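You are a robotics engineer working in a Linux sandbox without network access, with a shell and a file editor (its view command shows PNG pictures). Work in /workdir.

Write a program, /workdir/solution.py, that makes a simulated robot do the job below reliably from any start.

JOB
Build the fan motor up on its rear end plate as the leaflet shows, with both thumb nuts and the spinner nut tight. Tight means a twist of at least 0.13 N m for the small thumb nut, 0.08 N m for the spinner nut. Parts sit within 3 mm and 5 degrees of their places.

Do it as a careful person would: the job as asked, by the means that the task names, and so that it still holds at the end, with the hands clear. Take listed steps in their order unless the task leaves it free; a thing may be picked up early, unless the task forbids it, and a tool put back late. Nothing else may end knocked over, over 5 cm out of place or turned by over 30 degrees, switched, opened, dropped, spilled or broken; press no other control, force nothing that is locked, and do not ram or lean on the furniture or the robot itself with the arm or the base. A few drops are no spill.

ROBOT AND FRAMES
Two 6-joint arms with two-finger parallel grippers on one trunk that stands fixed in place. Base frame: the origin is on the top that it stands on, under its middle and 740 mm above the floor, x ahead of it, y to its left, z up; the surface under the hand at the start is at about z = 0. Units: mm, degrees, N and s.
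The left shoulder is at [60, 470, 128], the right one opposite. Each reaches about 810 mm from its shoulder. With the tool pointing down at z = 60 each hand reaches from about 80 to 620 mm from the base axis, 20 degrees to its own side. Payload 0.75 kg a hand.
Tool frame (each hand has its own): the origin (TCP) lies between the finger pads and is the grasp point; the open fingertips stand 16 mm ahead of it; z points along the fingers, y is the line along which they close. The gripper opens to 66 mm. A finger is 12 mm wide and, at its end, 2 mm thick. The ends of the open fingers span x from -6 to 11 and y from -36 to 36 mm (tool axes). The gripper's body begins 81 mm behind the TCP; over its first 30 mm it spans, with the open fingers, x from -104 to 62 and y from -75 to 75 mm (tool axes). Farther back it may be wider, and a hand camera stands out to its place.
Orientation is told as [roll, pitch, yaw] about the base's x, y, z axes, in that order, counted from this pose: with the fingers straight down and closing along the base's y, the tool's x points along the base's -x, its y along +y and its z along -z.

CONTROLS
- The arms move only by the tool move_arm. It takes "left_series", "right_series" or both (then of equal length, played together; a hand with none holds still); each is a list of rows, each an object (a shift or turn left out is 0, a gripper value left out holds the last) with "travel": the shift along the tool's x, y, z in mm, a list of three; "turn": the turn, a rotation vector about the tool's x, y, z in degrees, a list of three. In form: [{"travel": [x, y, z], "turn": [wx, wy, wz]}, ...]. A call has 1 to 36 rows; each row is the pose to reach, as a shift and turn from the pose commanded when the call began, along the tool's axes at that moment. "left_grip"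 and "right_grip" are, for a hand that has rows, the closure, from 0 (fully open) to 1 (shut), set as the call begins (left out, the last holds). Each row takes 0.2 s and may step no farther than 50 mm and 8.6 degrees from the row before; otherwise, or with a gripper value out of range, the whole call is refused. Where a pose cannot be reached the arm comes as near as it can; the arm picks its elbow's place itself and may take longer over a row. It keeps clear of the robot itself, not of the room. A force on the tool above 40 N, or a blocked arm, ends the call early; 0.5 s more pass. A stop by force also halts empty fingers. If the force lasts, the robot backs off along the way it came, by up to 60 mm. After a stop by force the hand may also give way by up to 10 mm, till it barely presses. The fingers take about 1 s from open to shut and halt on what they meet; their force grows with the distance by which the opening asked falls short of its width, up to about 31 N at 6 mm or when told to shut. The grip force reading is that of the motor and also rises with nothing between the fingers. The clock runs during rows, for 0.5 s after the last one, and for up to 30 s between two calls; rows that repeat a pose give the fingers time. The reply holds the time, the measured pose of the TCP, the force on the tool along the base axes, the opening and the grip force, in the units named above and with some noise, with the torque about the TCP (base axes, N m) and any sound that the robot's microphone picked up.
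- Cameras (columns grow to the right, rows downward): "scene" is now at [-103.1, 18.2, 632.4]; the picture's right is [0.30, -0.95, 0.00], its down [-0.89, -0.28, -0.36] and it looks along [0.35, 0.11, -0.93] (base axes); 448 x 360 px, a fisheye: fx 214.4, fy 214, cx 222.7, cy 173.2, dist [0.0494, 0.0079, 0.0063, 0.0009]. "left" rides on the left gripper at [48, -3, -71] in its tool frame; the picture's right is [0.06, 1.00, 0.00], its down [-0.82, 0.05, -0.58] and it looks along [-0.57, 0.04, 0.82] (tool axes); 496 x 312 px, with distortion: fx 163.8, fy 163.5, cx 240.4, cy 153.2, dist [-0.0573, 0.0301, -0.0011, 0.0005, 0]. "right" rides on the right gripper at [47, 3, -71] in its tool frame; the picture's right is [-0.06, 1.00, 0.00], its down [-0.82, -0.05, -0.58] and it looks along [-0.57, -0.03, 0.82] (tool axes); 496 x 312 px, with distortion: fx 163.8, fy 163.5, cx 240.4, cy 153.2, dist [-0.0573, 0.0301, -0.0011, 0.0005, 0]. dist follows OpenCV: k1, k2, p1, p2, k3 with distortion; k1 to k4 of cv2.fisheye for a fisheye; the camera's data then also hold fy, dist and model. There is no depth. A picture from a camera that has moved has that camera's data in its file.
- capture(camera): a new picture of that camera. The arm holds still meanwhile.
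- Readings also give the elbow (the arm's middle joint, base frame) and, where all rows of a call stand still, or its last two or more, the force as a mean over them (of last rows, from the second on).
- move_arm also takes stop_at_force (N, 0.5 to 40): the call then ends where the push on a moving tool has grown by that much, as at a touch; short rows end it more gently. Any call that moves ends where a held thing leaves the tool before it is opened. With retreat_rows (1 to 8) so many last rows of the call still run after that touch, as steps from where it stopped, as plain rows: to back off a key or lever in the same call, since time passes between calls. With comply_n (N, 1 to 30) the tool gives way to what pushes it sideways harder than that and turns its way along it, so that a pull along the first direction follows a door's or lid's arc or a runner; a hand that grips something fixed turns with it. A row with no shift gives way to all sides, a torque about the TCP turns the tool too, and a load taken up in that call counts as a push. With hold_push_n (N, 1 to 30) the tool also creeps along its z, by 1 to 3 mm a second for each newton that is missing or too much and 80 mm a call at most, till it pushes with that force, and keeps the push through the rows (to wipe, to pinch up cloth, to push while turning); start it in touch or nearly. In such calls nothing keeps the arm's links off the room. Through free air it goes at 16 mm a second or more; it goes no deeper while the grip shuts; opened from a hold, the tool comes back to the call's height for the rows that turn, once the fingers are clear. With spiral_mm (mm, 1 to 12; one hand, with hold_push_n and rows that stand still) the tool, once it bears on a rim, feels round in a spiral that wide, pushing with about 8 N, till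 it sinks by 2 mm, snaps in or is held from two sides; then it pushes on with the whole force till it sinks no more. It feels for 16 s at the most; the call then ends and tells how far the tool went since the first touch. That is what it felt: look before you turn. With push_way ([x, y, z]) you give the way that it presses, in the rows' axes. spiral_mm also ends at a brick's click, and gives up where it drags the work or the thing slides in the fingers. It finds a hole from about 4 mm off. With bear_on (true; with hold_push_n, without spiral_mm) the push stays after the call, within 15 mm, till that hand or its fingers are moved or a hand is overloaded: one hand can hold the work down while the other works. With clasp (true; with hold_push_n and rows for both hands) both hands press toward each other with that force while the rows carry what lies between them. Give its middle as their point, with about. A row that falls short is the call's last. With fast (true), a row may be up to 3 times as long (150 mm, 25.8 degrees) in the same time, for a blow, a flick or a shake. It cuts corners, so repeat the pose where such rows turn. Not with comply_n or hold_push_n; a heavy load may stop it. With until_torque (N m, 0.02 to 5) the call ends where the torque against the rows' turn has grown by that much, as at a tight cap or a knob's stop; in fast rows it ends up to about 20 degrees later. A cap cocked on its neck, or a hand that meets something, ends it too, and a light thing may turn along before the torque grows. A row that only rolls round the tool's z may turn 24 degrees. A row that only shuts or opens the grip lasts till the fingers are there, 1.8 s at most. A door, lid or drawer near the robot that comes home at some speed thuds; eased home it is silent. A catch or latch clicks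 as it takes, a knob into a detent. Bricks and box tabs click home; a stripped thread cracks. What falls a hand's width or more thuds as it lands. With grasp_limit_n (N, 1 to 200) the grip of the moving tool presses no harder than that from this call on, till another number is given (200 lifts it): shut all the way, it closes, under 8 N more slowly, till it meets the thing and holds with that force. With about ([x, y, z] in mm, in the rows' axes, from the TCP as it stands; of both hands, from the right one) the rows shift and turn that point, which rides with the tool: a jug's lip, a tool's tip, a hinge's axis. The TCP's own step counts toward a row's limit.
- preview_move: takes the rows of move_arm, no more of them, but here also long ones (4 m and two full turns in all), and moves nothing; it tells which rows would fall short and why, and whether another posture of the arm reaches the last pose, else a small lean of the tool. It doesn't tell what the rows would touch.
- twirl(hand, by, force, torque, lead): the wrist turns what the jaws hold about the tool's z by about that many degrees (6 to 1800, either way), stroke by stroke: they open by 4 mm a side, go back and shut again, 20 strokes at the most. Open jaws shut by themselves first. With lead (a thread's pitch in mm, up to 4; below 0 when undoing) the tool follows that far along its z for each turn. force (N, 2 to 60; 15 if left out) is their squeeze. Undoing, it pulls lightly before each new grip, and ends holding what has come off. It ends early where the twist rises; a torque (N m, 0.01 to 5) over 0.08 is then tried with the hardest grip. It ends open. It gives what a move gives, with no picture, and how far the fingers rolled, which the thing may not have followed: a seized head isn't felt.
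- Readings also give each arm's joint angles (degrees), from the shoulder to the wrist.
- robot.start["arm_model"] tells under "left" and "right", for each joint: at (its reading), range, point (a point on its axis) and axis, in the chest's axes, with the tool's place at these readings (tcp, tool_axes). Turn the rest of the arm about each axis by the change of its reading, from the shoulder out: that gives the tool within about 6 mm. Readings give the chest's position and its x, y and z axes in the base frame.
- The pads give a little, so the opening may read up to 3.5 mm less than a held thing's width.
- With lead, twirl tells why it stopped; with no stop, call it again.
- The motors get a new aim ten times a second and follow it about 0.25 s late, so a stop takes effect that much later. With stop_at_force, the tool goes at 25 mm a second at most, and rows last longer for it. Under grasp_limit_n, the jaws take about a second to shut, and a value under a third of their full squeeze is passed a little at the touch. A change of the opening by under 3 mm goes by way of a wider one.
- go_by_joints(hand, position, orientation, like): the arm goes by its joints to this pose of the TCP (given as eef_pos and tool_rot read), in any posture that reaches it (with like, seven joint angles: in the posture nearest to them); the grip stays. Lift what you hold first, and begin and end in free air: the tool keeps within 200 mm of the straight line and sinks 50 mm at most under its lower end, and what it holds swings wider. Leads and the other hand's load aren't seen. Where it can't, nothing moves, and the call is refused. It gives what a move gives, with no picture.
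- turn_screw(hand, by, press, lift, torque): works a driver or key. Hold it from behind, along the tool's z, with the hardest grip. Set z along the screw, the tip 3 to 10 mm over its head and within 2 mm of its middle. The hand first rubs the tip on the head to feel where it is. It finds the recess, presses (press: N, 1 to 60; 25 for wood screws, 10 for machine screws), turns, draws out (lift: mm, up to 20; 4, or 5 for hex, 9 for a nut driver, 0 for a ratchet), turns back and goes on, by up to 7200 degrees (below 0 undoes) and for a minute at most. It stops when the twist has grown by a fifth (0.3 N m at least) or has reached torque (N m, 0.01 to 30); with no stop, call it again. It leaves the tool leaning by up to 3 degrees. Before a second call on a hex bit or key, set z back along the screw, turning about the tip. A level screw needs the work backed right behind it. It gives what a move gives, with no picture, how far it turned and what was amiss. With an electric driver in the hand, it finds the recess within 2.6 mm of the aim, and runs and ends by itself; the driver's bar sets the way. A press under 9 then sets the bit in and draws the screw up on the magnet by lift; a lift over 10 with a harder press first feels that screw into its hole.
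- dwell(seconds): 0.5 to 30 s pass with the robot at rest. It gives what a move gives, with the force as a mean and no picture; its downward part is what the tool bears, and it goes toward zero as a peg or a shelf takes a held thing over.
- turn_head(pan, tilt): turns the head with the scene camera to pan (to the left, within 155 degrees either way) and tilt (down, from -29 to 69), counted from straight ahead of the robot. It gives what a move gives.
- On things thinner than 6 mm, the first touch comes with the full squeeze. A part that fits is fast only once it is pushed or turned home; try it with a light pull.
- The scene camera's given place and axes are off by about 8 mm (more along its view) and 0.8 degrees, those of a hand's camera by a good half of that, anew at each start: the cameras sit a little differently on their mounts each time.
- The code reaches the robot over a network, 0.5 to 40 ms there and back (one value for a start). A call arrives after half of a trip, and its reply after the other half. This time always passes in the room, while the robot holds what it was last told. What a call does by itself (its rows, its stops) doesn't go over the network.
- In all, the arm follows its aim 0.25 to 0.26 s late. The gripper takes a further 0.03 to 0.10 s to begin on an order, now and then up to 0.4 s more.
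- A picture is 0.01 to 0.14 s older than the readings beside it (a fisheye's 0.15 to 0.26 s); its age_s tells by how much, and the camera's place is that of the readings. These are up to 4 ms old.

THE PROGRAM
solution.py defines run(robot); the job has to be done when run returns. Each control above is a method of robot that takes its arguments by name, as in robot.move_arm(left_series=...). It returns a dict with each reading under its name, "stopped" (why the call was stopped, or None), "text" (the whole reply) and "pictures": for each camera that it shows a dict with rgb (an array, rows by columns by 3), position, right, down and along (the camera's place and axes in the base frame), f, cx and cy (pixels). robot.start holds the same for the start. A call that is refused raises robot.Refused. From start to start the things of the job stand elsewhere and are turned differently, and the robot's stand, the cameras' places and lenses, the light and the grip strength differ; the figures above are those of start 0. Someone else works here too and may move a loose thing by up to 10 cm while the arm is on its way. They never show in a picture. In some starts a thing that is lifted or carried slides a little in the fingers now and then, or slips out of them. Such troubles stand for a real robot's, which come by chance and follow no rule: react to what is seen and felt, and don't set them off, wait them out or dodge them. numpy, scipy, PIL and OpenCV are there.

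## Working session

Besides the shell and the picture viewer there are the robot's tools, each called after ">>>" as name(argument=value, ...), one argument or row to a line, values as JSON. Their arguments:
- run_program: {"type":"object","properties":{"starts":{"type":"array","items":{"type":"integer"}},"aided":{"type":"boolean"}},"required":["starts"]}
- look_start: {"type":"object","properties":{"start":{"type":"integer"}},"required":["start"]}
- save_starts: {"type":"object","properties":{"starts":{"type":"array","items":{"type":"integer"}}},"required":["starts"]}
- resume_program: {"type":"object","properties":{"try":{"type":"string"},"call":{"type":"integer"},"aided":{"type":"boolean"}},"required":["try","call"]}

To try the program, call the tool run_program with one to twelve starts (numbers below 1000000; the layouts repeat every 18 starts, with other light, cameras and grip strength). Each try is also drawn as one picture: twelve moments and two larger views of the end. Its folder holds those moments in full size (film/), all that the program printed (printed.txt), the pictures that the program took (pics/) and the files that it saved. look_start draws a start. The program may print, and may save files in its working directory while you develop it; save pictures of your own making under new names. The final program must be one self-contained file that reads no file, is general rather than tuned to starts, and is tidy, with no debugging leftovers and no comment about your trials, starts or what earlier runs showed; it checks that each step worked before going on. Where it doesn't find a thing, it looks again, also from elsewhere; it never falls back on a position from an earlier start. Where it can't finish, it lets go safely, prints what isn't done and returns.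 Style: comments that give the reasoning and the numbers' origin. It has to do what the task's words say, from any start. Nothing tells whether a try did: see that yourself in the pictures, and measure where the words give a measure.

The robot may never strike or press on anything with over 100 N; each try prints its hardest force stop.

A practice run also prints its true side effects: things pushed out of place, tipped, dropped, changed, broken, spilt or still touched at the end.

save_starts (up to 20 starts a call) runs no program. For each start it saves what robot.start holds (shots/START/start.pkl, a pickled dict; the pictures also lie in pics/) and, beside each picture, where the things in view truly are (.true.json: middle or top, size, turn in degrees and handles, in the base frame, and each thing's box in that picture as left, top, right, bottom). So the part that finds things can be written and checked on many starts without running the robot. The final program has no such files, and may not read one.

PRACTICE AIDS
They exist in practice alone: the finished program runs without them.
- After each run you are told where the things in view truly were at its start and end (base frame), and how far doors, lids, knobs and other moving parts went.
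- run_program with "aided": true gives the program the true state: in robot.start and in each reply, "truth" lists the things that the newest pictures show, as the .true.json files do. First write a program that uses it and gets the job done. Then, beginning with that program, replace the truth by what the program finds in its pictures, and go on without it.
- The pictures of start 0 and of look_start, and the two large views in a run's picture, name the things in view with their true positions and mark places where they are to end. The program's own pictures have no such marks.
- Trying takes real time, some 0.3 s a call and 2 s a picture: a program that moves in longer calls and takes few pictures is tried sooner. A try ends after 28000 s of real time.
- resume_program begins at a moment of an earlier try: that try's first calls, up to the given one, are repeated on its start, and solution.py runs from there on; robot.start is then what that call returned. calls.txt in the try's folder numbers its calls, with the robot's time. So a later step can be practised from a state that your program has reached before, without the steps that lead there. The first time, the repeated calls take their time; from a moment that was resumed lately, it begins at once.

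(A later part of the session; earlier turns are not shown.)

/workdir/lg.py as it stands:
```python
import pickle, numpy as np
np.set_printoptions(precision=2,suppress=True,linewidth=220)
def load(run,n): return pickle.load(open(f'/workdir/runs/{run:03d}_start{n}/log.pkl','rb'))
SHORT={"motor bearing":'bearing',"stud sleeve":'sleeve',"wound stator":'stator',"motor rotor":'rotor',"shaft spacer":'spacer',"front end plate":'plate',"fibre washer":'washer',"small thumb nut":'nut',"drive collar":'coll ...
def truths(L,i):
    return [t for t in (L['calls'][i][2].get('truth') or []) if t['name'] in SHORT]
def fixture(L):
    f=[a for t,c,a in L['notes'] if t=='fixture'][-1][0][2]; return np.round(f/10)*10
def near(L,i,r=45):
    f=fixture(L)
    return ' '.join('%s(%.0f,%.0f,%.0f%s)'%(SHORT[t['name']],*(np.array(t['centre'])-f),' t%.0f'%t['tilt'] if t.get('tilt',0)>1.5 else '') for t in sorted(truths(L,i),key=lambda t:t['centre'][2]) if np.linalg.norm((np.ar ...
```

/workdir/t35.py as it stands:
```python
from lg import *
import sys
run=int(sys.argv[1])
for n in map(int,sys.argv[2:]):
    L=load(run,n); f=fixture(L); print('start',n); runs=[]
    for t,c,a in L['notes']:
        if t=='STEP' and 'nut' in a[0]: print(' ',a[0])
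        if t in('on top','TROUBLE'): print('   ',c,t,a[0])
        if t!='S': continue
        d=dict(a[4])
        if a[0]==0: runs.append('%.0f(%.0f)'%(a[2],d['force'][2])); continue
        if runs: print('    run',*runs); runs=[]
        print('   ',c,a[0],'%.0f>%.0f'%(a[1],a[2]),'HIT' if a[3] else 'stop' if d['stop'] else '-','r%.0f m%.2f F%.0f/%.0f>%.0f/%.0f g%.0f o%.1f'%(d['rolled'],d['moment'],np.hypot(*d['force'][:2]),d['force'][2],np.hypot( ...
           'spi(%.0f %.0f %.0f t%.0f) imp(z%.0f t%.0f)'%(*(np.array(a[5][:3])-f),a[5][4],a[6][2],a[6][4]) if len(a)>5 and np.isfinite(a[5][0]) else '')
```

```bash
cd /workdir && python t35.py 31 17 6 37 40 45 49 50 39 2>&1 | head -200
```

```text
start 17
  thumb nut
    795 0.05 14>8 HIT r10 m-0.14 F2/2>1/2 g22 o15.8 
    806 0.2 8>-14 - r25 m0.27 F25/2>23/2 g22 o14.7 
    817 0.2 -14>-18 - r26 m0.22 F24/-1>24/0 g22 o14.9 
    826 0.14 -18>-18 HIT r7 m-0.21 F21/-2>1/1 g22 o14.7 
  thumb nut
    954 0.05 16>12 HIT r5 m-0.15 F0/5>2/2 g22 o16.0 
    962 0.2 12>-12 - r25 m0.19 F23/3>20/5 g22 o15.0 
    972 0.2 -12>-14 - r26 m0.11 F23/4>20/1 g22 o16.2 
    980 0.14 -14>-14 HIT r5 m-0.19 F23/4>2/3 g22 o14.7 
  spinner nut
    run 1850(10) 1626(10) 1342(8) 1086(7) 830(10) 542(9) 268(9) 40(9)
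    1183 0.05 40>10 HIT r35 m-0.07 F28/9>2/-0 g22 o23.1 spi(10 0 123 t0) imp(z130 t1)
    1198 0.001 10>-0 - r45 m0.48 F31/9>36/2 g22 o23.2 spi(10 0 123 t0) imp(z130 t0)
    1212 0.001 -0>-0 - r45 m0.47 F31/6>33/0 g22 o23.3 spi(10 0 123 t0) imp(z130 t1)
    1222 0.08 -0>-0 HIT r19 m-0.11 F28/9>3/-0 g22 o23.2 spi(10 0 123 t0) imp(z130 t0)
    1232 0.001 -0>-2 - r24 m0.06 F29/8>22/8 g22 o22.0 spi(10 0 123 t0) imp(z130 t0)
    1240 0.001 -2>-2 - r24 m0.00 F30/9>21/12 g22 o20.9 spi(10 0 123 t0) imp(z130 t1)
start 6
    606 TROUBLE stopped in row 23 (left hand): the held thing left the tool; the commanded pose is now the measured one
    608 TROUBLE the front end plate has slipped out of the fingers
    728 TROUBLE stopped in row 7 (left hand): the held thing left the tool; the commanded pose is now the measured one
    730 TROUBLE the front end plate has slipped out of the fingers
  thumb nut
    1006 0.05 10>8 HIT r3 m-0.18 F4/5>2/2 g25 o16.1 
    1020 0.2 8>-16 - r26 m0.12 F9/8>20/1 g25 o15.1 
    1028 0.2 -16>-16 HIT r6 m-0.10 F21/-3>4/2 g25 o14.6 
    1038 0.14 -16>-16 HIT r2 m-0.21 F26/-3>4/3 g25 o14.5 
  thumb nut
    1205 0.05 16>6 HIT r10 m-0.13 F2/7>0/0 g25 o16.2 
    1218 0.2 6>-10 - r26 m0.16 F24/-0>21/3 g25 o15.3 
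    1228 0.2 -10>-14 - r26 m0.19 F23/-1>22/0 g24 o15.8 
    1238 0.14 -14>-14 HIT r3 m-0.26 F21/-1>1/1 g25 o14.5 
  spinner nut
    run 1854(8) 1582(7) 1342(8) 1086(8) 810(9) 542(9) 314(9) 26(10)
    1516 0.05 26>14 HIT r16 m-0.10 F25/9>2/-1 g25 o23.0 spi(0 0 123 t0) imp(z130 t1)
    1528 0.001 14>-2 - r45 m0.13 F29/6>30/5 g25 o22.9 spi(0 0 123 t0) imp(z130 t1)
    1539 0.001 -2>-6 - r45 m0.29 F30/7>32/7 g25 o23.0 spi(0 0 123 t0) imp(z130 t0)
    1550 0.08 -6>-6 - r23 m0.15 F26/9>22/4 g25 o23.1 spi(0 0 123 t0) imp(z130 t1)
    1560 0.08 -6>-6 - r24 m0.05 F30/9>25/9 g25 o23.0 spi(0 0 123 t0) imp(z130 t1)
    1573 0.001 -6>-6 - r46 m0.14 F29/8>29/6 g25 o22.9 spi(0 0 123 t0) imp(z130 t1)
    1584 0.001 -6>-6 - r45 m0.34 F30/8>30/-1 g24 o23.1 spi(0 0 123 t0) imp(z130 t1)
    1598 0.08 -6>-6 - r23 m0.08 F28/10>21/4 g25 o22.8 spi(0 0 123 t0) imp(z130 t1)
    1609 0.08 -6>-6 - r24 m0.13 F27/8>24/4 g25 o23.1 spi(0 0 123 t0) imp(z130 t1)
    1620 0.001 -6>-6 - r45 m0.17 F29/7>28/4 g25 o22.6 spi(0 0 123 t0) imp(z130 t1)
    1634 0.001 -6>-6 - r45 m0.25 F30/7>28/2 g24 o22.8 spi(0 0 123 t0) imp(z130 t1)
    1644 0.08 -6>-6 HIT r21 m-0.08 F27/10>3/0 g25 o23.2 spi(0 0 123 t0) imp(z130 t1)
    1653 0.001 -6>-6 - r24 m0.08 F30/7>22/10 g25 o21.5 spi(0 0 123 t0) imp(z130 t0)
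    1665 0.001 -6>-6 - r23 m0.09 F29/8>21/9 g25 o22.8 spi(0 0 123 t0) imp(z130 t0)
start 37
  thumb nut
    816 0.05 18>10 HIT r10 m-0.10 F2/7>1/-1 g28 o15.9 
    824 0.2 10>-16 - r26 m0.21 F22/0>20/2 g28 o15.1 
    833 0.2 -16>-18 HIT r4 m-0.27 F25/2>1/-1 g28 o14.4 
    842 0.14 -18>-18 HIT r4 m-0.16 F24/0>2/-0 g28 o14.1 
  thumb nut
    1012 0.05 22>14 HIT r8 m-0.10 F2/6>1/1 g29 o16.0 
    1020 0.2 14>-10 - r25 m0.29 F22/2>20/4 g28 o14.6 
    1029 0.2 -10>-20 - r26 m0.18 F24/3>24/2 g28 o15.0 
    1038 0.14 -20>-20 - r26 m0.10 F23/2>14/2 g28 o15.9 
    1047 0.14 -20>-18 HIT r2 m-0.25 F24/1>2/1 g28 o14.3 
  spinner nut
    run 1820(8) 1606(10) 1394(8) 1120(8) 856(8) 592(8) 370(8) 94(7)
    1282 0.05 94>56 - r40 m0.08 F27/9>20/8 g28 o22.5 spi(0 0 123 t0) imp(z130 t1)
    1296 0.05 56>20 - r39 m0.15 F27/10>27/7 g28 o22.8 spi(0 0 123 t0) imp(z130 t0)
    run 18(9)
    1315 0.05 18>18 HIT r10 m-0.11 F26/10>2/-1 g28 o23.0 spi(0 0 123 t0) imp(z130 t1)
    1326 0.001 18>-2 - r45 m0.32 F30/6>31/4 g28 o22.8 spi(0 1 123 t0) imp(z130 t0)
    1335 0.001 -2>-0 - r45 m0.29 F29/6>28/2 g28 o22.8 spi(0 1 123 t0) imp(z130 t1)
    1345 0.08 -0>-0 - r24 m0.13 F27/10>26/6 g28 o22.9 spi(0 1 123 t0) imp(z130 t1)
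    1357 0.08 -0>-2 HIT r8 m-0.09 F26/9>3/0 g28 o22.9 spi(0 0 123 t0) imp(z130 t1)
start 40
  thumb nut
    853 0.05 10>10 HIT r2 m-0.14 F3/4>0/2 g24 o16.1 
    862 0.2 10>-10 - r26 m0.17 F22/-0>19/1 g24 o15.5 
    873 0.2 -10>-18 HIT r12 m-0.20 F24/0>1/1 g24 o14.6 
    879 0.14 -18>-18 HIT r6 m-0.20 F22/0>0/1 g24 o14.1 
  thumb nut
    1018 0.05 2>2 HIT r2 m-0.11 F2/5>2/1 g24 o16.2 
    1030 0.2 2>-16 - r26 m0.22 F22/1>16/4 g24 o16.0 
    1040 0.2 -16>-16 - r26 m0.09 F22/3>14/1 g24 o16.1 
    1049 0.14 -16>-16 - r26 m0.07 F23/3>14/1 g24 o15.9 
    1058 0.14 -16>-16 - r26 m0.09 F21/1>17/-1 g24 o16.2 
    1070 0.2 -16>-16 - r26 m0.04 F22/2>20/2 g24 o15.9 
    1080 0.2 -16>-16 - r26 m0.06 F25/3>18/-2 g24 o16.2 
    1089 0.14 -16>-16 - r26 m0.05 F21/2>16/-1 g24 o15.9 
    1100 0.14 -16>-16 - r26 m0.04 F23/2>12/4 g24 o16.2 
    1110 0.2 -16>-16 - r26 m0.09 F21/-0>16/-0 g24 o15.9 
    1120 0.2 -16>-16 - r26 m0.08 F22/2>11/0 g24 o16.2 
    1130 0.14 -16>-16 - r26 m0.09 F23/2>14/-0 g24 o16.1 
    1141 0.14 -16>-18 HIT r6 m-0.15 F23/3>2/2 g24 o15.0 
  spinner nut
    run 1824(8) 1566(8) 1358(8) 1130(8) 896(8) 628(9) 374(10) 126(10)
    1364 0.05 126>88 - r39 m0.08 F28/8>24/4 g24 o23.2 spi(0 0 123 t0) imp(z130 t1)
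    1377 0.05 88>50 - r40 m0.07 F26/10>21/3 g24 o23.1 spi(0 0 123 t0) imp(z130 t1)
    run 20(10)
    1395 0.05 20>18 HIT r10 m-0.05 F27/10>2/-0 g24 o23.3 spi(0 0 123 t0) imp(z130 t1)
    1409 0.001 18>0 - r45 m0.34 F30/6>32/0 g24 o23.4 spi(0 0 123 t0) imp(z130 t1)
    1420 0.001 0>-0 - r45 m0.32 F31/6>33/2 g24 o23.4 spi(0 0 123 t0) imp(z130 t0)
    1435 0.08 -0>-2 HIT r21 m-0.07 F27/9>4/1 g25 o22.7 spi(0 0 123 t0) imp(z130 t1)
    1448 0.001 -2>-0 - r24 m0.12 F29/9>26/8 g24 o22.6 spi(0 0 123 t0) imp(z130 t1)
    1458 0.001 -0>-0 - r24 m0.07 F31/8>30/9 g24 o22.0 spi(0 0 123 t0) imp(z130 t0)
start 45
    420 TROUBLE a red spacer was not where it had been
  thumb nut
    905 0.05 14>12 HIT r4 m-0.13 F3/1>2/1 g33 o15.8 
    915 0.2 12>-12 - r26 m0.09 F25/-1>18/1 g33 o15.0 
    925 0.2 -12>-16 HIT r3 m-0.32 F23/2>1/0 g33 o14.5 
    933 0.14 -16>-16 HIT r1 m-0.24 F24/-1>1/1 g33 o14.5 
  thumb nut
    1083 0.05 12>10 HIT r6 m-0.13 F2/6>2/2 g33 o15.8 
    1093 0.2 10>-14 - r26 m0.19 F23/3>25/4 g33 o15.0 
    1101 0.2 -14>-16 HIT r5 m-0.06 F24/2>1/2 g33 o14.9 
    1113 0.14 -16>-16 HIT r7 m-0.13 F23/2>1/2 g33 o15.1 
  spinner nut
    run 1832(11) 1550(9) 1264(10) 978(9) 694(10) 414(8) 140(9) 22(10)
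    1363 0.05 22>16 HIT r7 m-0.09 F27/8>4/1 g33 o22.7 spi(0 0 123 t0) imp(z130 t1)
    1373 0.001 16>-2 - r45 m0.25 F30/7>35/6 g33 o22.6 spi(0 0 123 t0) imp(z130 t0)
    1386 0.001 -2>-0 - r45 m0.26 F29/10>32/7 g34 o23.0 spi(0 0 123 t0) imp(z130 t0)
    1398 0.08 -0>-2 HIT r3 m-0.05 F28/8>4/-0 g33 o23.0 spi(0 0 123 t0) imp(z130 t0)
start 49
    140 TROUBLE stopped in row 4 (right hand): the held thing left the tool; the commanded pose is now the measured one
    142 TROUBLE the sleeve has slipped out of the fingers
  thumb nut
    703 TROUBLE stopped in row 12 (left hand): the held thing left the tool; the commanded pose is now the measured one
    705 TROUBLE the thumb nut has slipped out of the fingers
    878 0.05 10>8 HIT r3 m-0.10 F3/5>2/-0 g33 o15.2 
    886 0.2 8>-16 - r26 m0.20 F23/-3>12/6 g33 o14.7 
    896 0.2 -16>-22 HIT r13 m-0.23 F26/-0>0/-1 g33 o14.0 
    905 0.14 -22>-22 HIT r2 m-0.31 F22/-1>1/0 g33 o14.7 
  thumb nut
    1066 0.05 14>8 HIT r7 m-0.15 F3/4>1/1 g33 o15.7 
    1076 0.2 8>-16 - r26 m0.19 F25/1>20/6 g33 o15.0 
    1085 0.2 -16>-22 HIT r6 m-0.14 F23/2>1/1 g33 o15.1 
    1093 0.14 -22>-22 HIT r1 m-0.27 F22/2>2/4 g33 o14.1 
  spinner nut
    run 1852(10) 1596(10) 1308(10) 1046(8) 776(8) 494(9) 218(9) 20(8)
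    1324 0.05 20>14 HIT r14 m-0.09 F27/10>3/-1 g33 o23.3 spi(0 0 123 t0) imp(z130 t0)
    1336 0.001 14>-2 - r45 m0.18 F30/7>31/6 g33 o22.9 spi(0 1 123 t0) imp(z130 t0)
    1345 0.001 -2>-2 - r46 m0.15 F30/7>29/4 g33 o22.7 spi(0 1 123 t0) imp(z130 t0)
    1357 0.08 -2>-0 HIT r11 m-0.09 F26/10>3/0 g33 o22.6 spi(0 1 123 t0) imp(z130 t0)
start 50
    206 TROUBLE a sleeve was not where it had been
  thumb nut
    933 0.05 4>2 HIT r2 m-0.18 F2/2>2/-1 g33 o16.0 
    941 0.2 2>-18 HIT r23 m-0.11 F23/0>3/1 g33 o14.3 
    949 0.2 -18>-20 HIT r4 m-0.19 F22/-2>2/-2 g33 o15.0 
    959 0.14 -20>-20 HIT r2 m-0.21 F26/0>1/-1 g33 o14.4 
  thumb nut
    1128 0.05 10>6 HIT r4 m-0.10 F2/3>1/0 g33 o15.9 
    1136 0.2 6>-16 - r26 m0.27 F22/3>23/3 g33 o15.0 
    1146 0.2 -16>-18 HIT r4 m-0.30 F22/0>2/1 g33 o14.4 
    1154 0.14 -18>-18 HIT r3 m-0.26 F23/3>3/5 g33 o14.7 
  spinner nut
    run 1930(7) 1676(9) 1394(9) 1150(8) 920(9) 702(8) 422(10) 172(9)
    1355 0.05 172>134 - r39 m0.07 F26/10>23/5 g33 o23.1 spi(0 0 123 t0) imp(z130 t0)
    1365 0.05 134>96 - r40 m0.07 F27/10>30/8 g33 o22.9 spi(0 0 123 t0) imp(z130 t0)
    run 18(10)
    1380 0.05 18>12 - r39 m0.01 F28/9>28/7 g33 o22.6 spi(0 1 123 t0) imp(z130 t1)
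    1392 0.05 12>10 HIT r28 m-0.03 F26/11>3/1 g33 o23.2 spi(0 0 123 t0) imp(z130 t0)
    1406 0.001 10>-2 - r45 m0.18 F30/8>29/5 g33 o23.0 spi(0 0 123 t0) imp(z130 t0)
    1417 0.001 -2>-4 - r45 m0.15 F30/7>27/4 g33 o22.6 spi(0 0 123 t0) imp(z130 t0)
    1432 0.08 -4>-2 - r24 m0.11 F30/8>26/4 g33 o22.8 spi(0 0 123 t0) imp(z130 t0)
    1444 0.08 -2>-4 - r24 m0.08 F27/9>20/2 g33 o22.9 spi(0 0 123 t0) imp(z130 t0)
    1455 0.001 -4>-4 - r45 m0.17 F32/8>32/3 g33 o22.8 spi(0 0 123 t0) imp(z130 t0)
    1468 0.001 -4>-4 - r46 m0.12 F29/7>29/3 g33 o22.8 spi(0 0 123 t0) imp(z130 t0)
    1480 0.08 -4>-4 - r23 m0.15 F28/8>17/2 g33 o23.0 spi(0 0 123 t0) imp(z130 t1)
    1493 0.08 -4>-4 - r23 m0.11 F29/9>26/7 g33 o22.9 spi(0 0 123 t0) imp(z130 t0)
    1502 0.001 -4>-2 - r45 m0.09 F29/6>29/5 g33 o22.8 spi(0 0 123 t0) imp(z130 t0)
    1512 0.001 -2>-4 - r46 m0.15 F29/7>28/4 g33 o23.0 spi(0 0 123 t0) imp(z130 t0)
    1522 0.08 -4>-4 - r24 m0.08 F26/10>27/9 g33 o23.0 spi(0 0 123 t0) imp(z130 t0)
    1534 0.08 -4>-2 - r23 m0.08 F26/9>24/5 g33 o22.8 spi(0 0 123 t0) imp(z130 t0)
start 39
  thumb nut
    714 0.05 12>8 HIT r4 m-0.15 F3/1>2/-2 g33 o15.7 
    724 0.2 8>-14 HIT r23 m-0.24 F24/4>2/-0 g33 o14.4 
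    733 0.2 -14>-14 HIT r2 m-0.25 F22/3>1/2 g33 o14.1 
    745 0.14 -14>-16 HIT r1 m-0.26 F23/4>2/-2 g33 o14.7 
  thumb nut
    883 0.05 10>4 HIT r7 m-0.16 F1/5>1/1 g33 o15.8 
    892 0.2 4>-16 HIT r20 m-0.22 F21/5>1/-1 g32 o15.0 
    900 0.2 -16>-16 HIT r2 m-0.25 F21/4>0/-1 g33 o14.6 
    909 0.14 -16>-18 HIT r1 m-0.23 F23/6>0/-0 g33 o14.8 
  spinner nut
    run 1816(9) 1542(10) 1254(10) 966(9) 680(11) 426(9) 164(8) 22(9)
    1093 0.05 22>10 HIT r13 m-0.05 F26/10>3/-0 g33 o23.1 spi(0 0 123 t0) imp(z130 t0)
    1105 0.001 10>0 - r46 m0.14 F29/7>31/6 g33 o22.8 spi(0 0 123 t0) imp(z130 t0)
    1116 0.001 0>-0 - r46 m0.15 F29/8>28/5 g33 o22.9 spi(0 0 123 t0) imp(z130 t0)
    1127 0.08 -0>-0 HIT r21 m-0.03 F27/9>2/-1 g33 o23.1 spi(0 0 123 t0) imp(z130 t0)
```

```bash
cd /workdir && cat src/m_build.py
```

```text
# ------------------------------------------------------------------ building

@dataclass
class Stroke:
    """One way of turning a nut."""
    sweep: float
    tips: float                 # the fingertips above the nut's seat
    gap: float                  # how much wider than the nut the fingers open between strokes
    aside: float = OFF_AXIS     # from the nut to the fingertips' middle, along the hand's x
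    push: tuple = (0, 0, 0)     # what the hand pushes with meanwhile (N), along its axes in mid-stroke
    limit: float = 0.0          # a stroke that ends at a twist (N m) is made slowly


@dataclass
class Screwing:
    """The strokes that run a nut down, feel for its seat, tighten it, and prove it tight."""
    run: Stroke
    seat: Stroke
    tighten: Stroke
    prove: Stroke


THREAD = 6 * 360        # degrees from where a nut's thread takes to its seat: 6 mm at a pitch of 1 mm
SCREWING = {
    # At a stud the fingers meet the shaft beyond 30 degrees either way, and beyond 15 if they reach far down.
    # Flat pads slip on a thumb nut at about 0.12 N m. Wedged between the pads' edges, it takes 0.2 and more.
    NUT: Screwing(run=Stroke(60, 8, 7),
                  seat=Stroke(26, 2.5, 9, limit=0.05),
                  tighten=Stroke(26, 2.5, 9, aside=8.5, push=(-23, 0, 0), limit=0.2),
                  prove=Stroke(26, 2.5, 9, aside=8.5, push=(-23, 0, 0), limit=0.14)),
    # Nothing can get hold of the rotor, so its bearings brake it: by about 0.003 N m for each newton across the
    # shaft's end, and by half as much again in a quick stroke. The push stays clear of the arm's stop at 40 N.
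    SPINNER: Screwing(run=Stroke(288, 3.5, 14, push=(0, 0, 9)),
                      seat=Stroke(40, 3.5, 14, push=(0, 28, 10), limit=0.05),
                      tighten=Stroke(46, 3.5, 14, push=(0, 31, 8)),
                      prove=Stroke(24, 3.5, 14, push=(0, 28, 10), limit=0.08))}


def next_aim(misses, catch):
    """Where a part is the most likely to go onto its post (mm off its place).

    Each miss is a pair of such places: where it came down, and where it stopped."""
    steps = np.arange(-4, 4.1, 0.25)
    grid = np.array([(x, y) for x in steps for y in steps])

    def goes_on(places):
        return 1 / (1 + np.exp((np.linalg.norm(places[:, None] - grid, axis=2) - catch) / 0.3))

    # The aim is off by some 0.85 mm as a rule, and now and then by 2 mm.
    chance = sum(weight * np.exp(-(grid**2).sum(1) / (2 * spread**2)) for weight, spread in [(1, 0.85), (0.05, 2)])
    for miss in misses:
        chance *= 1 - 0.85 * goes_on(miss).max(0)
    return grid[np.argmax(goes_on(grid) @ chance)]


class Assembly(Handling):
    """Puts the parts on the rear end plate, one by one."""

    def __init__(self, robot):
        super().__init__(robot)
        self.done = []
        self.brought = False        # whether the part of the present step may be on the motor
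        self.turned = 0             # degrees by which the nut put on last has been run down
        self.bias = np.zeros(3)     # from where the posts are reckoned to be to where the hand's camera sees them

    def mounting_axes(self, step):
        """The hand's axes with which a part can be put in its place: a list of choices for each way to hold it."""
        if step.kind.square:
            choices = [(0, 180), (-90, 90)]
        elif step.thread:
            choices = [[WORK_YAW + SCREWING[NUT].run.sweep / 2]]
        else:
            choices = [WORK_YAW + np.array([0, -12, 12])]
        return [[self.bench.built[0].axes @ tool_axes(yaw) for yaw in yaws] for yaws in choices]

    def mounting_room(self, step, axes, things):
        tip = self.bench.place_of(step).at(z=step.kind.grip)
        if not self.left.reaches(tip, axes):
            return -np.inf
        return min([40.0] + [clearance(tip, axes, FULL_OPENING, thing.cloud()) for thing in things])

    def make_room(self, step):
        """Moves away the parts that would hinder a step, or that it would put out of the fingers' reach."""
        bench = self.bench
        for thing in list(bench.loose):
            # A front plate that does not lie flat on the table may hide other parts, or pin them down.
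            if thing.kind is PLATE and (thing.tilt() > 1 or thing.position[2] > 4):
                self.shift(thing)
                self.survey(thing.position)
        place = bench.place_of(step)
        for thing in list(bench.loose):
            if thing.kind is not step.kind and np.linalg.norm((thing.position - place.position)[:2]) < 150:
                hinders = any(-np.inf < max(self.mounting_room(step, axes, [thing]) for axes in choices) < 5
                              for choices in self.mounting_axes(step))
                if not hinders and step.kind.large:
                    now, then = self.best_grasp(thing), self.best_grasp(thing, [place])
                    hinders = now is not None and now.room > 0 and (then is None or then.room < min(now.room - 1, 4)
                                                                    or now.direct > then.direct)
                if hinders:
                    note("in the way", thing)  #dev
                    self.shift(thing)

    def fetch(self, kind):
        """Gets a part into the left hand, gripped from straight above."""
        thing = self.part(kind)
        for _ in range(3):
            grasp = self.best_grasp(thing)
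            self.pick(thing, grasp)
            # The impeller needs a wide spot. If there is none, a leaning hand does as well on top of the motor.
            if grasp.direct or (kind is IMPELLER and grasp.arm is self.left and not self.free_spot(self.left)):
                return
            thing = self.set_down(grasp.arm)
        raise Trouble(f"the {kind.name} cannot be gripped from above")

    def line_up(self, step, axes):
        """Brings the held part over its post, and measures both. Returns the hand's axes that set the part straight."""
        arm, fixture = self.left, self.bench.built[0]
        self.travel(arm, *arm.pose_for(fixture.at(*step.at, step.entries[0] + 14) + self.bias, axes))
        view = self.examine(arm)
        if step.entries[0] >= STUD_TOP:
            post = Thing(POST, fixture.at(*step.at, SHAFT_TOP if step.at == CENTRE else STUD_TOP) + self.bias)
            others = [thing for thing in self.bench.built if thing.kind is not ROTOR] + [arm.carried()]
            # One picture tells well where an upright post is sideways, but not how far away it is.
            seen, share = fit(post, [view], [0, 0.9, 0, 0, 0, 0], others, arm.axes, (2.5, 2, 1.5, 1, 1))
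            self.bias += 0.8 * (seen.position - post.position) * (share > 0.5)
            note("post", (seen.position - post.position) @ arm.axes, share, self.bias)  #dev
        if step.kind.square:
            return fixture.axes @ about_z(180 * round((arm.carried().yaw() - fixture.yaw()) / 180)) @ arm.held.axes.T
        return arm.upright(axes) if step.kind is ROTOR else axes

    def insert(self, step, axes):
        """Lowers the held part into its place, or, if it is a nut, starts its thread.

        Where it catches on the way, it is lifted a little and tried somewhat aside."""
        arm, fixture, misses = self.left, self.bench.built[0], []
        entries = [fixture.at(z=entry)[2] for entry in step.entries]
        # Fingertips that reach below a part's foot land first.
        rest = fixture.at(z=step.seat + step.thread + max(0, -step.kind.grip))[2]
        for tries in (4, 8, 12, 16, 20):
            axes, height = self.line_up(step, axes), entries[0]
            place, self.brought = (fixture.at(*step.at) + self.bias)[:2], True
            # A slide in the fingers is not seen for certain, so the hand goes low enough for a part that has not slid.
            slid = max(0, (arm.held.position - arm.gripped.position)[2])
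            while len(misses) < tries:
                off = arm.settle(*arm.pose_for(np.r_[place + next_aim(misses, step.catch), height + 3], axes))
                note("over", off, next_aim(misses, step.catch))  #dev
                ahead, over = [entry for entry in entries if entry < height - 15], arm.carried().position[:2]
                height = self.lower(arm, ahead[0] + 8 if ahead else rest - 4 - slid)
                note("low", height - rest, arm.carried().position[:2] - place, arm.look() and "")  #dev
                if ahead and height < ahead[0] + 11:
                    height = ahead[0]
                    continue
                miss = np.array([over, arm.carried().position[:2]]) - place
                if step.thread and height < rest + 6:
                    arm.roll(60)
                    if arm.tug():
                        return
                    height = max(height, entries[0])
                # Heights are known to about 1 mm.
                elif height < rest + min(2.3 + 0.2 * len(misses), step.slack):
                    return
                misses.append(miss)
        raise Trouble(f"the {step.kind.name} would not go into its place")

    def mount(self, step):
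        """Puts the held part on the motor and lets it go."""
        arm, bench = self.left, self.bench
        choices = [axes for each in self.mounting_axes(step) for axes in each
                   if not step.kind.square or abs((bench.built[0].axes.T @ axes @ arm.held.axes.T)[0, 0]) > 0.7]
        axes = max(choices, key=lambda axes: min(self.mounting_room(step, axes, bench.loose), 8))
        self.insert(step, arm.upright(axes) if step.kind is IMPELLER else axes)
        arm.relax()
        self.release(arm, 7 if step.thread else 11)
        self.turned = 0

    # Screwing

    def regrip(self, step, how, yaw, nearer=0.0):
        """Opens the fingers round a nut and takes them to the start of a stroke that has this yaw in its middle."""
        arm, axes = self.left, tool_axes(yaw + how.sweep / 2)
        tip = self.bench.place_of(step).at(z=how.tips) + self.bias + (how.aside - nearer) * axes[:, 0]
        tolerance = 2.2 if how is SCREWING[step.kind].run else 1.0
        arm.roll_to(axes, wait=2, opening=step.kind.width + how.gap)
        for _ in range(3):
            if arm.tip[2] > tip[2] + 15:
                arm.settle(tip + 22 * UP, axes, 1.2)
            if abs(arm.tip - tip).max() < tolerance or arm.settle(tip, axes, 1.0, rise=5)[2] < 3:
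                return
            note("on top", arm.tip - tip)  #dev
            arm.go((tip + 25 * UP, axes))
        raise Trouble(f"the fingers would not go down round the {step.kind.name}")

    def flick(self, step, how, yaw):
        """A stroke for a nut that runs freely: the fingers shut on it and turn in one move."""
        self.regrip(step, how, yaw)
        self.left.roll(how.sweep, pace=21, wait=2, opening=step.kind.width - 8)
        if self.left.opening < step.kind.width - 7:
            raise Trouble(f"the {step.kind.name} is not between the fingers")

    def stroke(self, step, how, yaw):
        """Grips a nut anew, pushes on it and turns it. Tells whether the twist reached its limit."""
        arm, width = self.left, step.kind.width
        # Pads that shut too far have met the nut too near their edges.
        for nearer in (0, 1.5, 3):
            self.regrip(step, how, yaw, nearer)
            arm.rest(1, opening=0)
            if abs(arm.opening - width) < 3:
                break
        else:
            raise Trouble(f"the {step.kind.name} is not between the fingers")
        start = arm.q
        try:
            arm.press(tool_axes(yaw) @ how.push)
            return arm.twist(how.sweep, how.limit)
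        finally:
            arm.relax()
            # The rotor has play in its bearings, and is put upright again.
            if how.push[1] and arm.opening > width - 3:
                arm.follow([np.r_[start[:5], arm.q[5]]] * 3)
            arm.rest(2, opening=width + how.gap)

    def fasten(self, step):
        """Runs a nut down its thread till its seat is felt, and makes it tight."""
        how = SCREWING[step.kind]
        if step.kind is NUT:
            run, run_yaw = self.flick, self.bench.built[0].yaw() + WORK_YAW
            yaw = run_yaw
        else:
            # The wrist's range centres on the line from the shoulder, and only along that line can the arm push hard.
            x, y, _ = self.bench.built[0].position - shoulder("left")
            run, run_yaw = self.stroke, np.degrees(np.arctan2(y, x))
            yaw = run_yaw + 90
        try:
            # After a trouble the nut may be seated already. A run too long does no harm: at the seat the fingers
            # slip, or the rotor turns along.
            for goal in [0] * (self.turned > 0) + [THREAD - 60, THREAD + 300, THREAD + 660]:
                while self.turned < goal:
                    self.turned += how.run.sweep
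                    run(step, how.run, run_yaw)
                if any(self.stroke(step, how.seat, yaw) for _ in range(2)):
                    break
            for _ in range(3):
                for _ in range(2):
                    self.stroke(step, how.tighten, yaw)
                if any(self.stroke(step, how.prove, yaw) for _ in range(2)):
                    return
            print(f"The {step.kind.name} could not be proved tight.")
        finally:
            self.left.rest(2, opening=step.kind.width + how.tighten.gap)

    # Checking

    def look_at(self, step):
        """A picture of a step's place from above, between the open fingers."""
        arm, fixture = self.left, self.bench.built[0]
        above = fixture.at(*step.at, max(115, step.entries[0] + 12 + step.kind.height * (step.kind is SPINNER)))
        if np.linalg.norm((arm.tip - above)[:2]) < 8:
            arm.go((np.r_[arm.tip[:2], above[2]], arm.axes), step=20)
        else:
            self.travel(arm, above, self.mounting_axes(step)[0][0])
        arm.rest(3, opening=FULL_OPENING)
        return arm.look()

    def is_on(self, step, view):
        bench, place = self.bench, self.bench.place_of(step)
        seen, score = search(place, [view], 2.5, others=bench.built, heights=np.arange(0, step.thread + 1))
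        seen, share = fit(seen, [view], [1, 1, 0.5, 1, 1, 1], bench.built)
        note("inspect", step.kind.name, seen.position - place.position, seen.tilt(), score, share, colour_misfit(seen, [view]))  #dev
        # A bearing's rings look like those of what it sits on, so it has to score higher.
        return score > (0.58 if step.kind is BEARING else 0.43)

    def attempt(self, step):
        """One go at a step. After a trouble it goes on from where the part has got to."""
        if self.recover() or not self.brought or not self.is_on(step, self.look_at(step)):
            self.brought = False
            self.make_room(step)
            self.fetch(step.kind)
            self.mount(step)
        if step.thread:
            self.fasten(step)
        if not self.is_on(step, self.look_at(step)):
            self.unsure = self.bench.built[0].position
            raise Trouble(f"the {step.kind.name} is not in its place")
        self.bench.built.append(self.bench.place_of(step))
        self.bench.wanted.remove(step.kind)

    def build(self):
        self.first_survey()
        for step in STEPS:
            note("STEP", step.kind.name)  #dev
            self.brought = False
            for _ in range(6):
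                try:
                    self.attempt(step)
                    break
                except Trouble as trouble:
                    print(f"Trying again, as {trouble}.")
                    note("TROUBLE", str(trouble), self.left.look() and "")  #dev
            else:
                raise Trouble(f"the {step.kind.name} could not be fitted")
            self.done.append(step)

    def leave(self):
        """Lets go of anything held, on a free spot if it can, and takes both hands away."""
        for arm in (self.left, self.right):
            with suppress(Trouble):
                if arm.held is not None:
                    self.set_down(arm)
            if arm.held is not None:
                arm.sink(0, 4.5)
                arm.relax()
                self.release(arm)
            if arm in self.out:
                self.park(arm)
```

```bash
cd /workdir && ls runs/031_start17 | head -30; cat t35.py; cat mk.py; ls runs | tail -30
```

```text
calls.txt
film
film.png
log.pkl
log.txt
pics
printed.txt
solution.py
from lg import *
import sys
run=int(sys.argv[1])
for n in map(int,sys.argv[2:]):
    L=load(run,n); f=fixture(L); print('start',n); runs=[]
    for t,c,a in L['notes']:
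        if t=='STEP' and 'nut' in a[0]: print(' ',a[0])
        if t in('on top','TROUBLE'): print('   ',c,t,a[0])
        if t!='S': continue
        d=dict(a[4])
        if a[0]==0: runs.append('%.0f(%.0f)'%(a[2],d['force'][2])); continue
        if runs: print('    run',*runs); runs=[]
        print('   ',c,a[0],'%.0f>%.0f'%(a[1],a[2]),'HIT' if a[3] else 'stop' if d['stop'] else '-','r%.0f m%.2f F%.0f/%.0f>%.0f/%.0f g%.0f o%.1f'%(d['rolled'],d['moment'],np.hypot(*d['force'][:2]),d['force'][2],np.hypot(*d['after'][:2]),d['after'][2],d['grip'],d['opening']),
           'spi(%.0f %.0f %.0f t%.0f) imp(z%.0f t%.0f)'%(*(np.array(a[5][:3])-f),a[5][4],a[6][2],a[6][4]) if len(a)>5 and np.isfinite(a[5][0]) else '')
import sys,glob
# usage: mk.py [--final] extra.py ...  -> solution.py = src/* + extras
s=''.join(open(f).read() for f in sorted(glob.glob('/workdir/src/*.py')))
if '--final' in sys.argv: s=''.join(l for l in s.splitlines(True) if not l.rstrip().endswith('#dev'))
else:
    for f in ['/workdir/exp/log.py']+sys.argv[1:]: s+='\n\n'+open(f).read()
open('/workdir/solution.py','w').write(s); compile(s,'solution.py','exec')
028_start1
028_start13
028_start17
028_start2
028_start3
028_start4
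029_start11
029_start12
029_start17
029_start2
029_start3
029_start5
029_start6
029_start8
030_start0
030_start10
030_start15
030_start16
030_start17
030_start2
030_start7
030_start8
031_start17
031_start37
031_start39
031_start40
031_start45
031_start49
031_start50
031_start6
```

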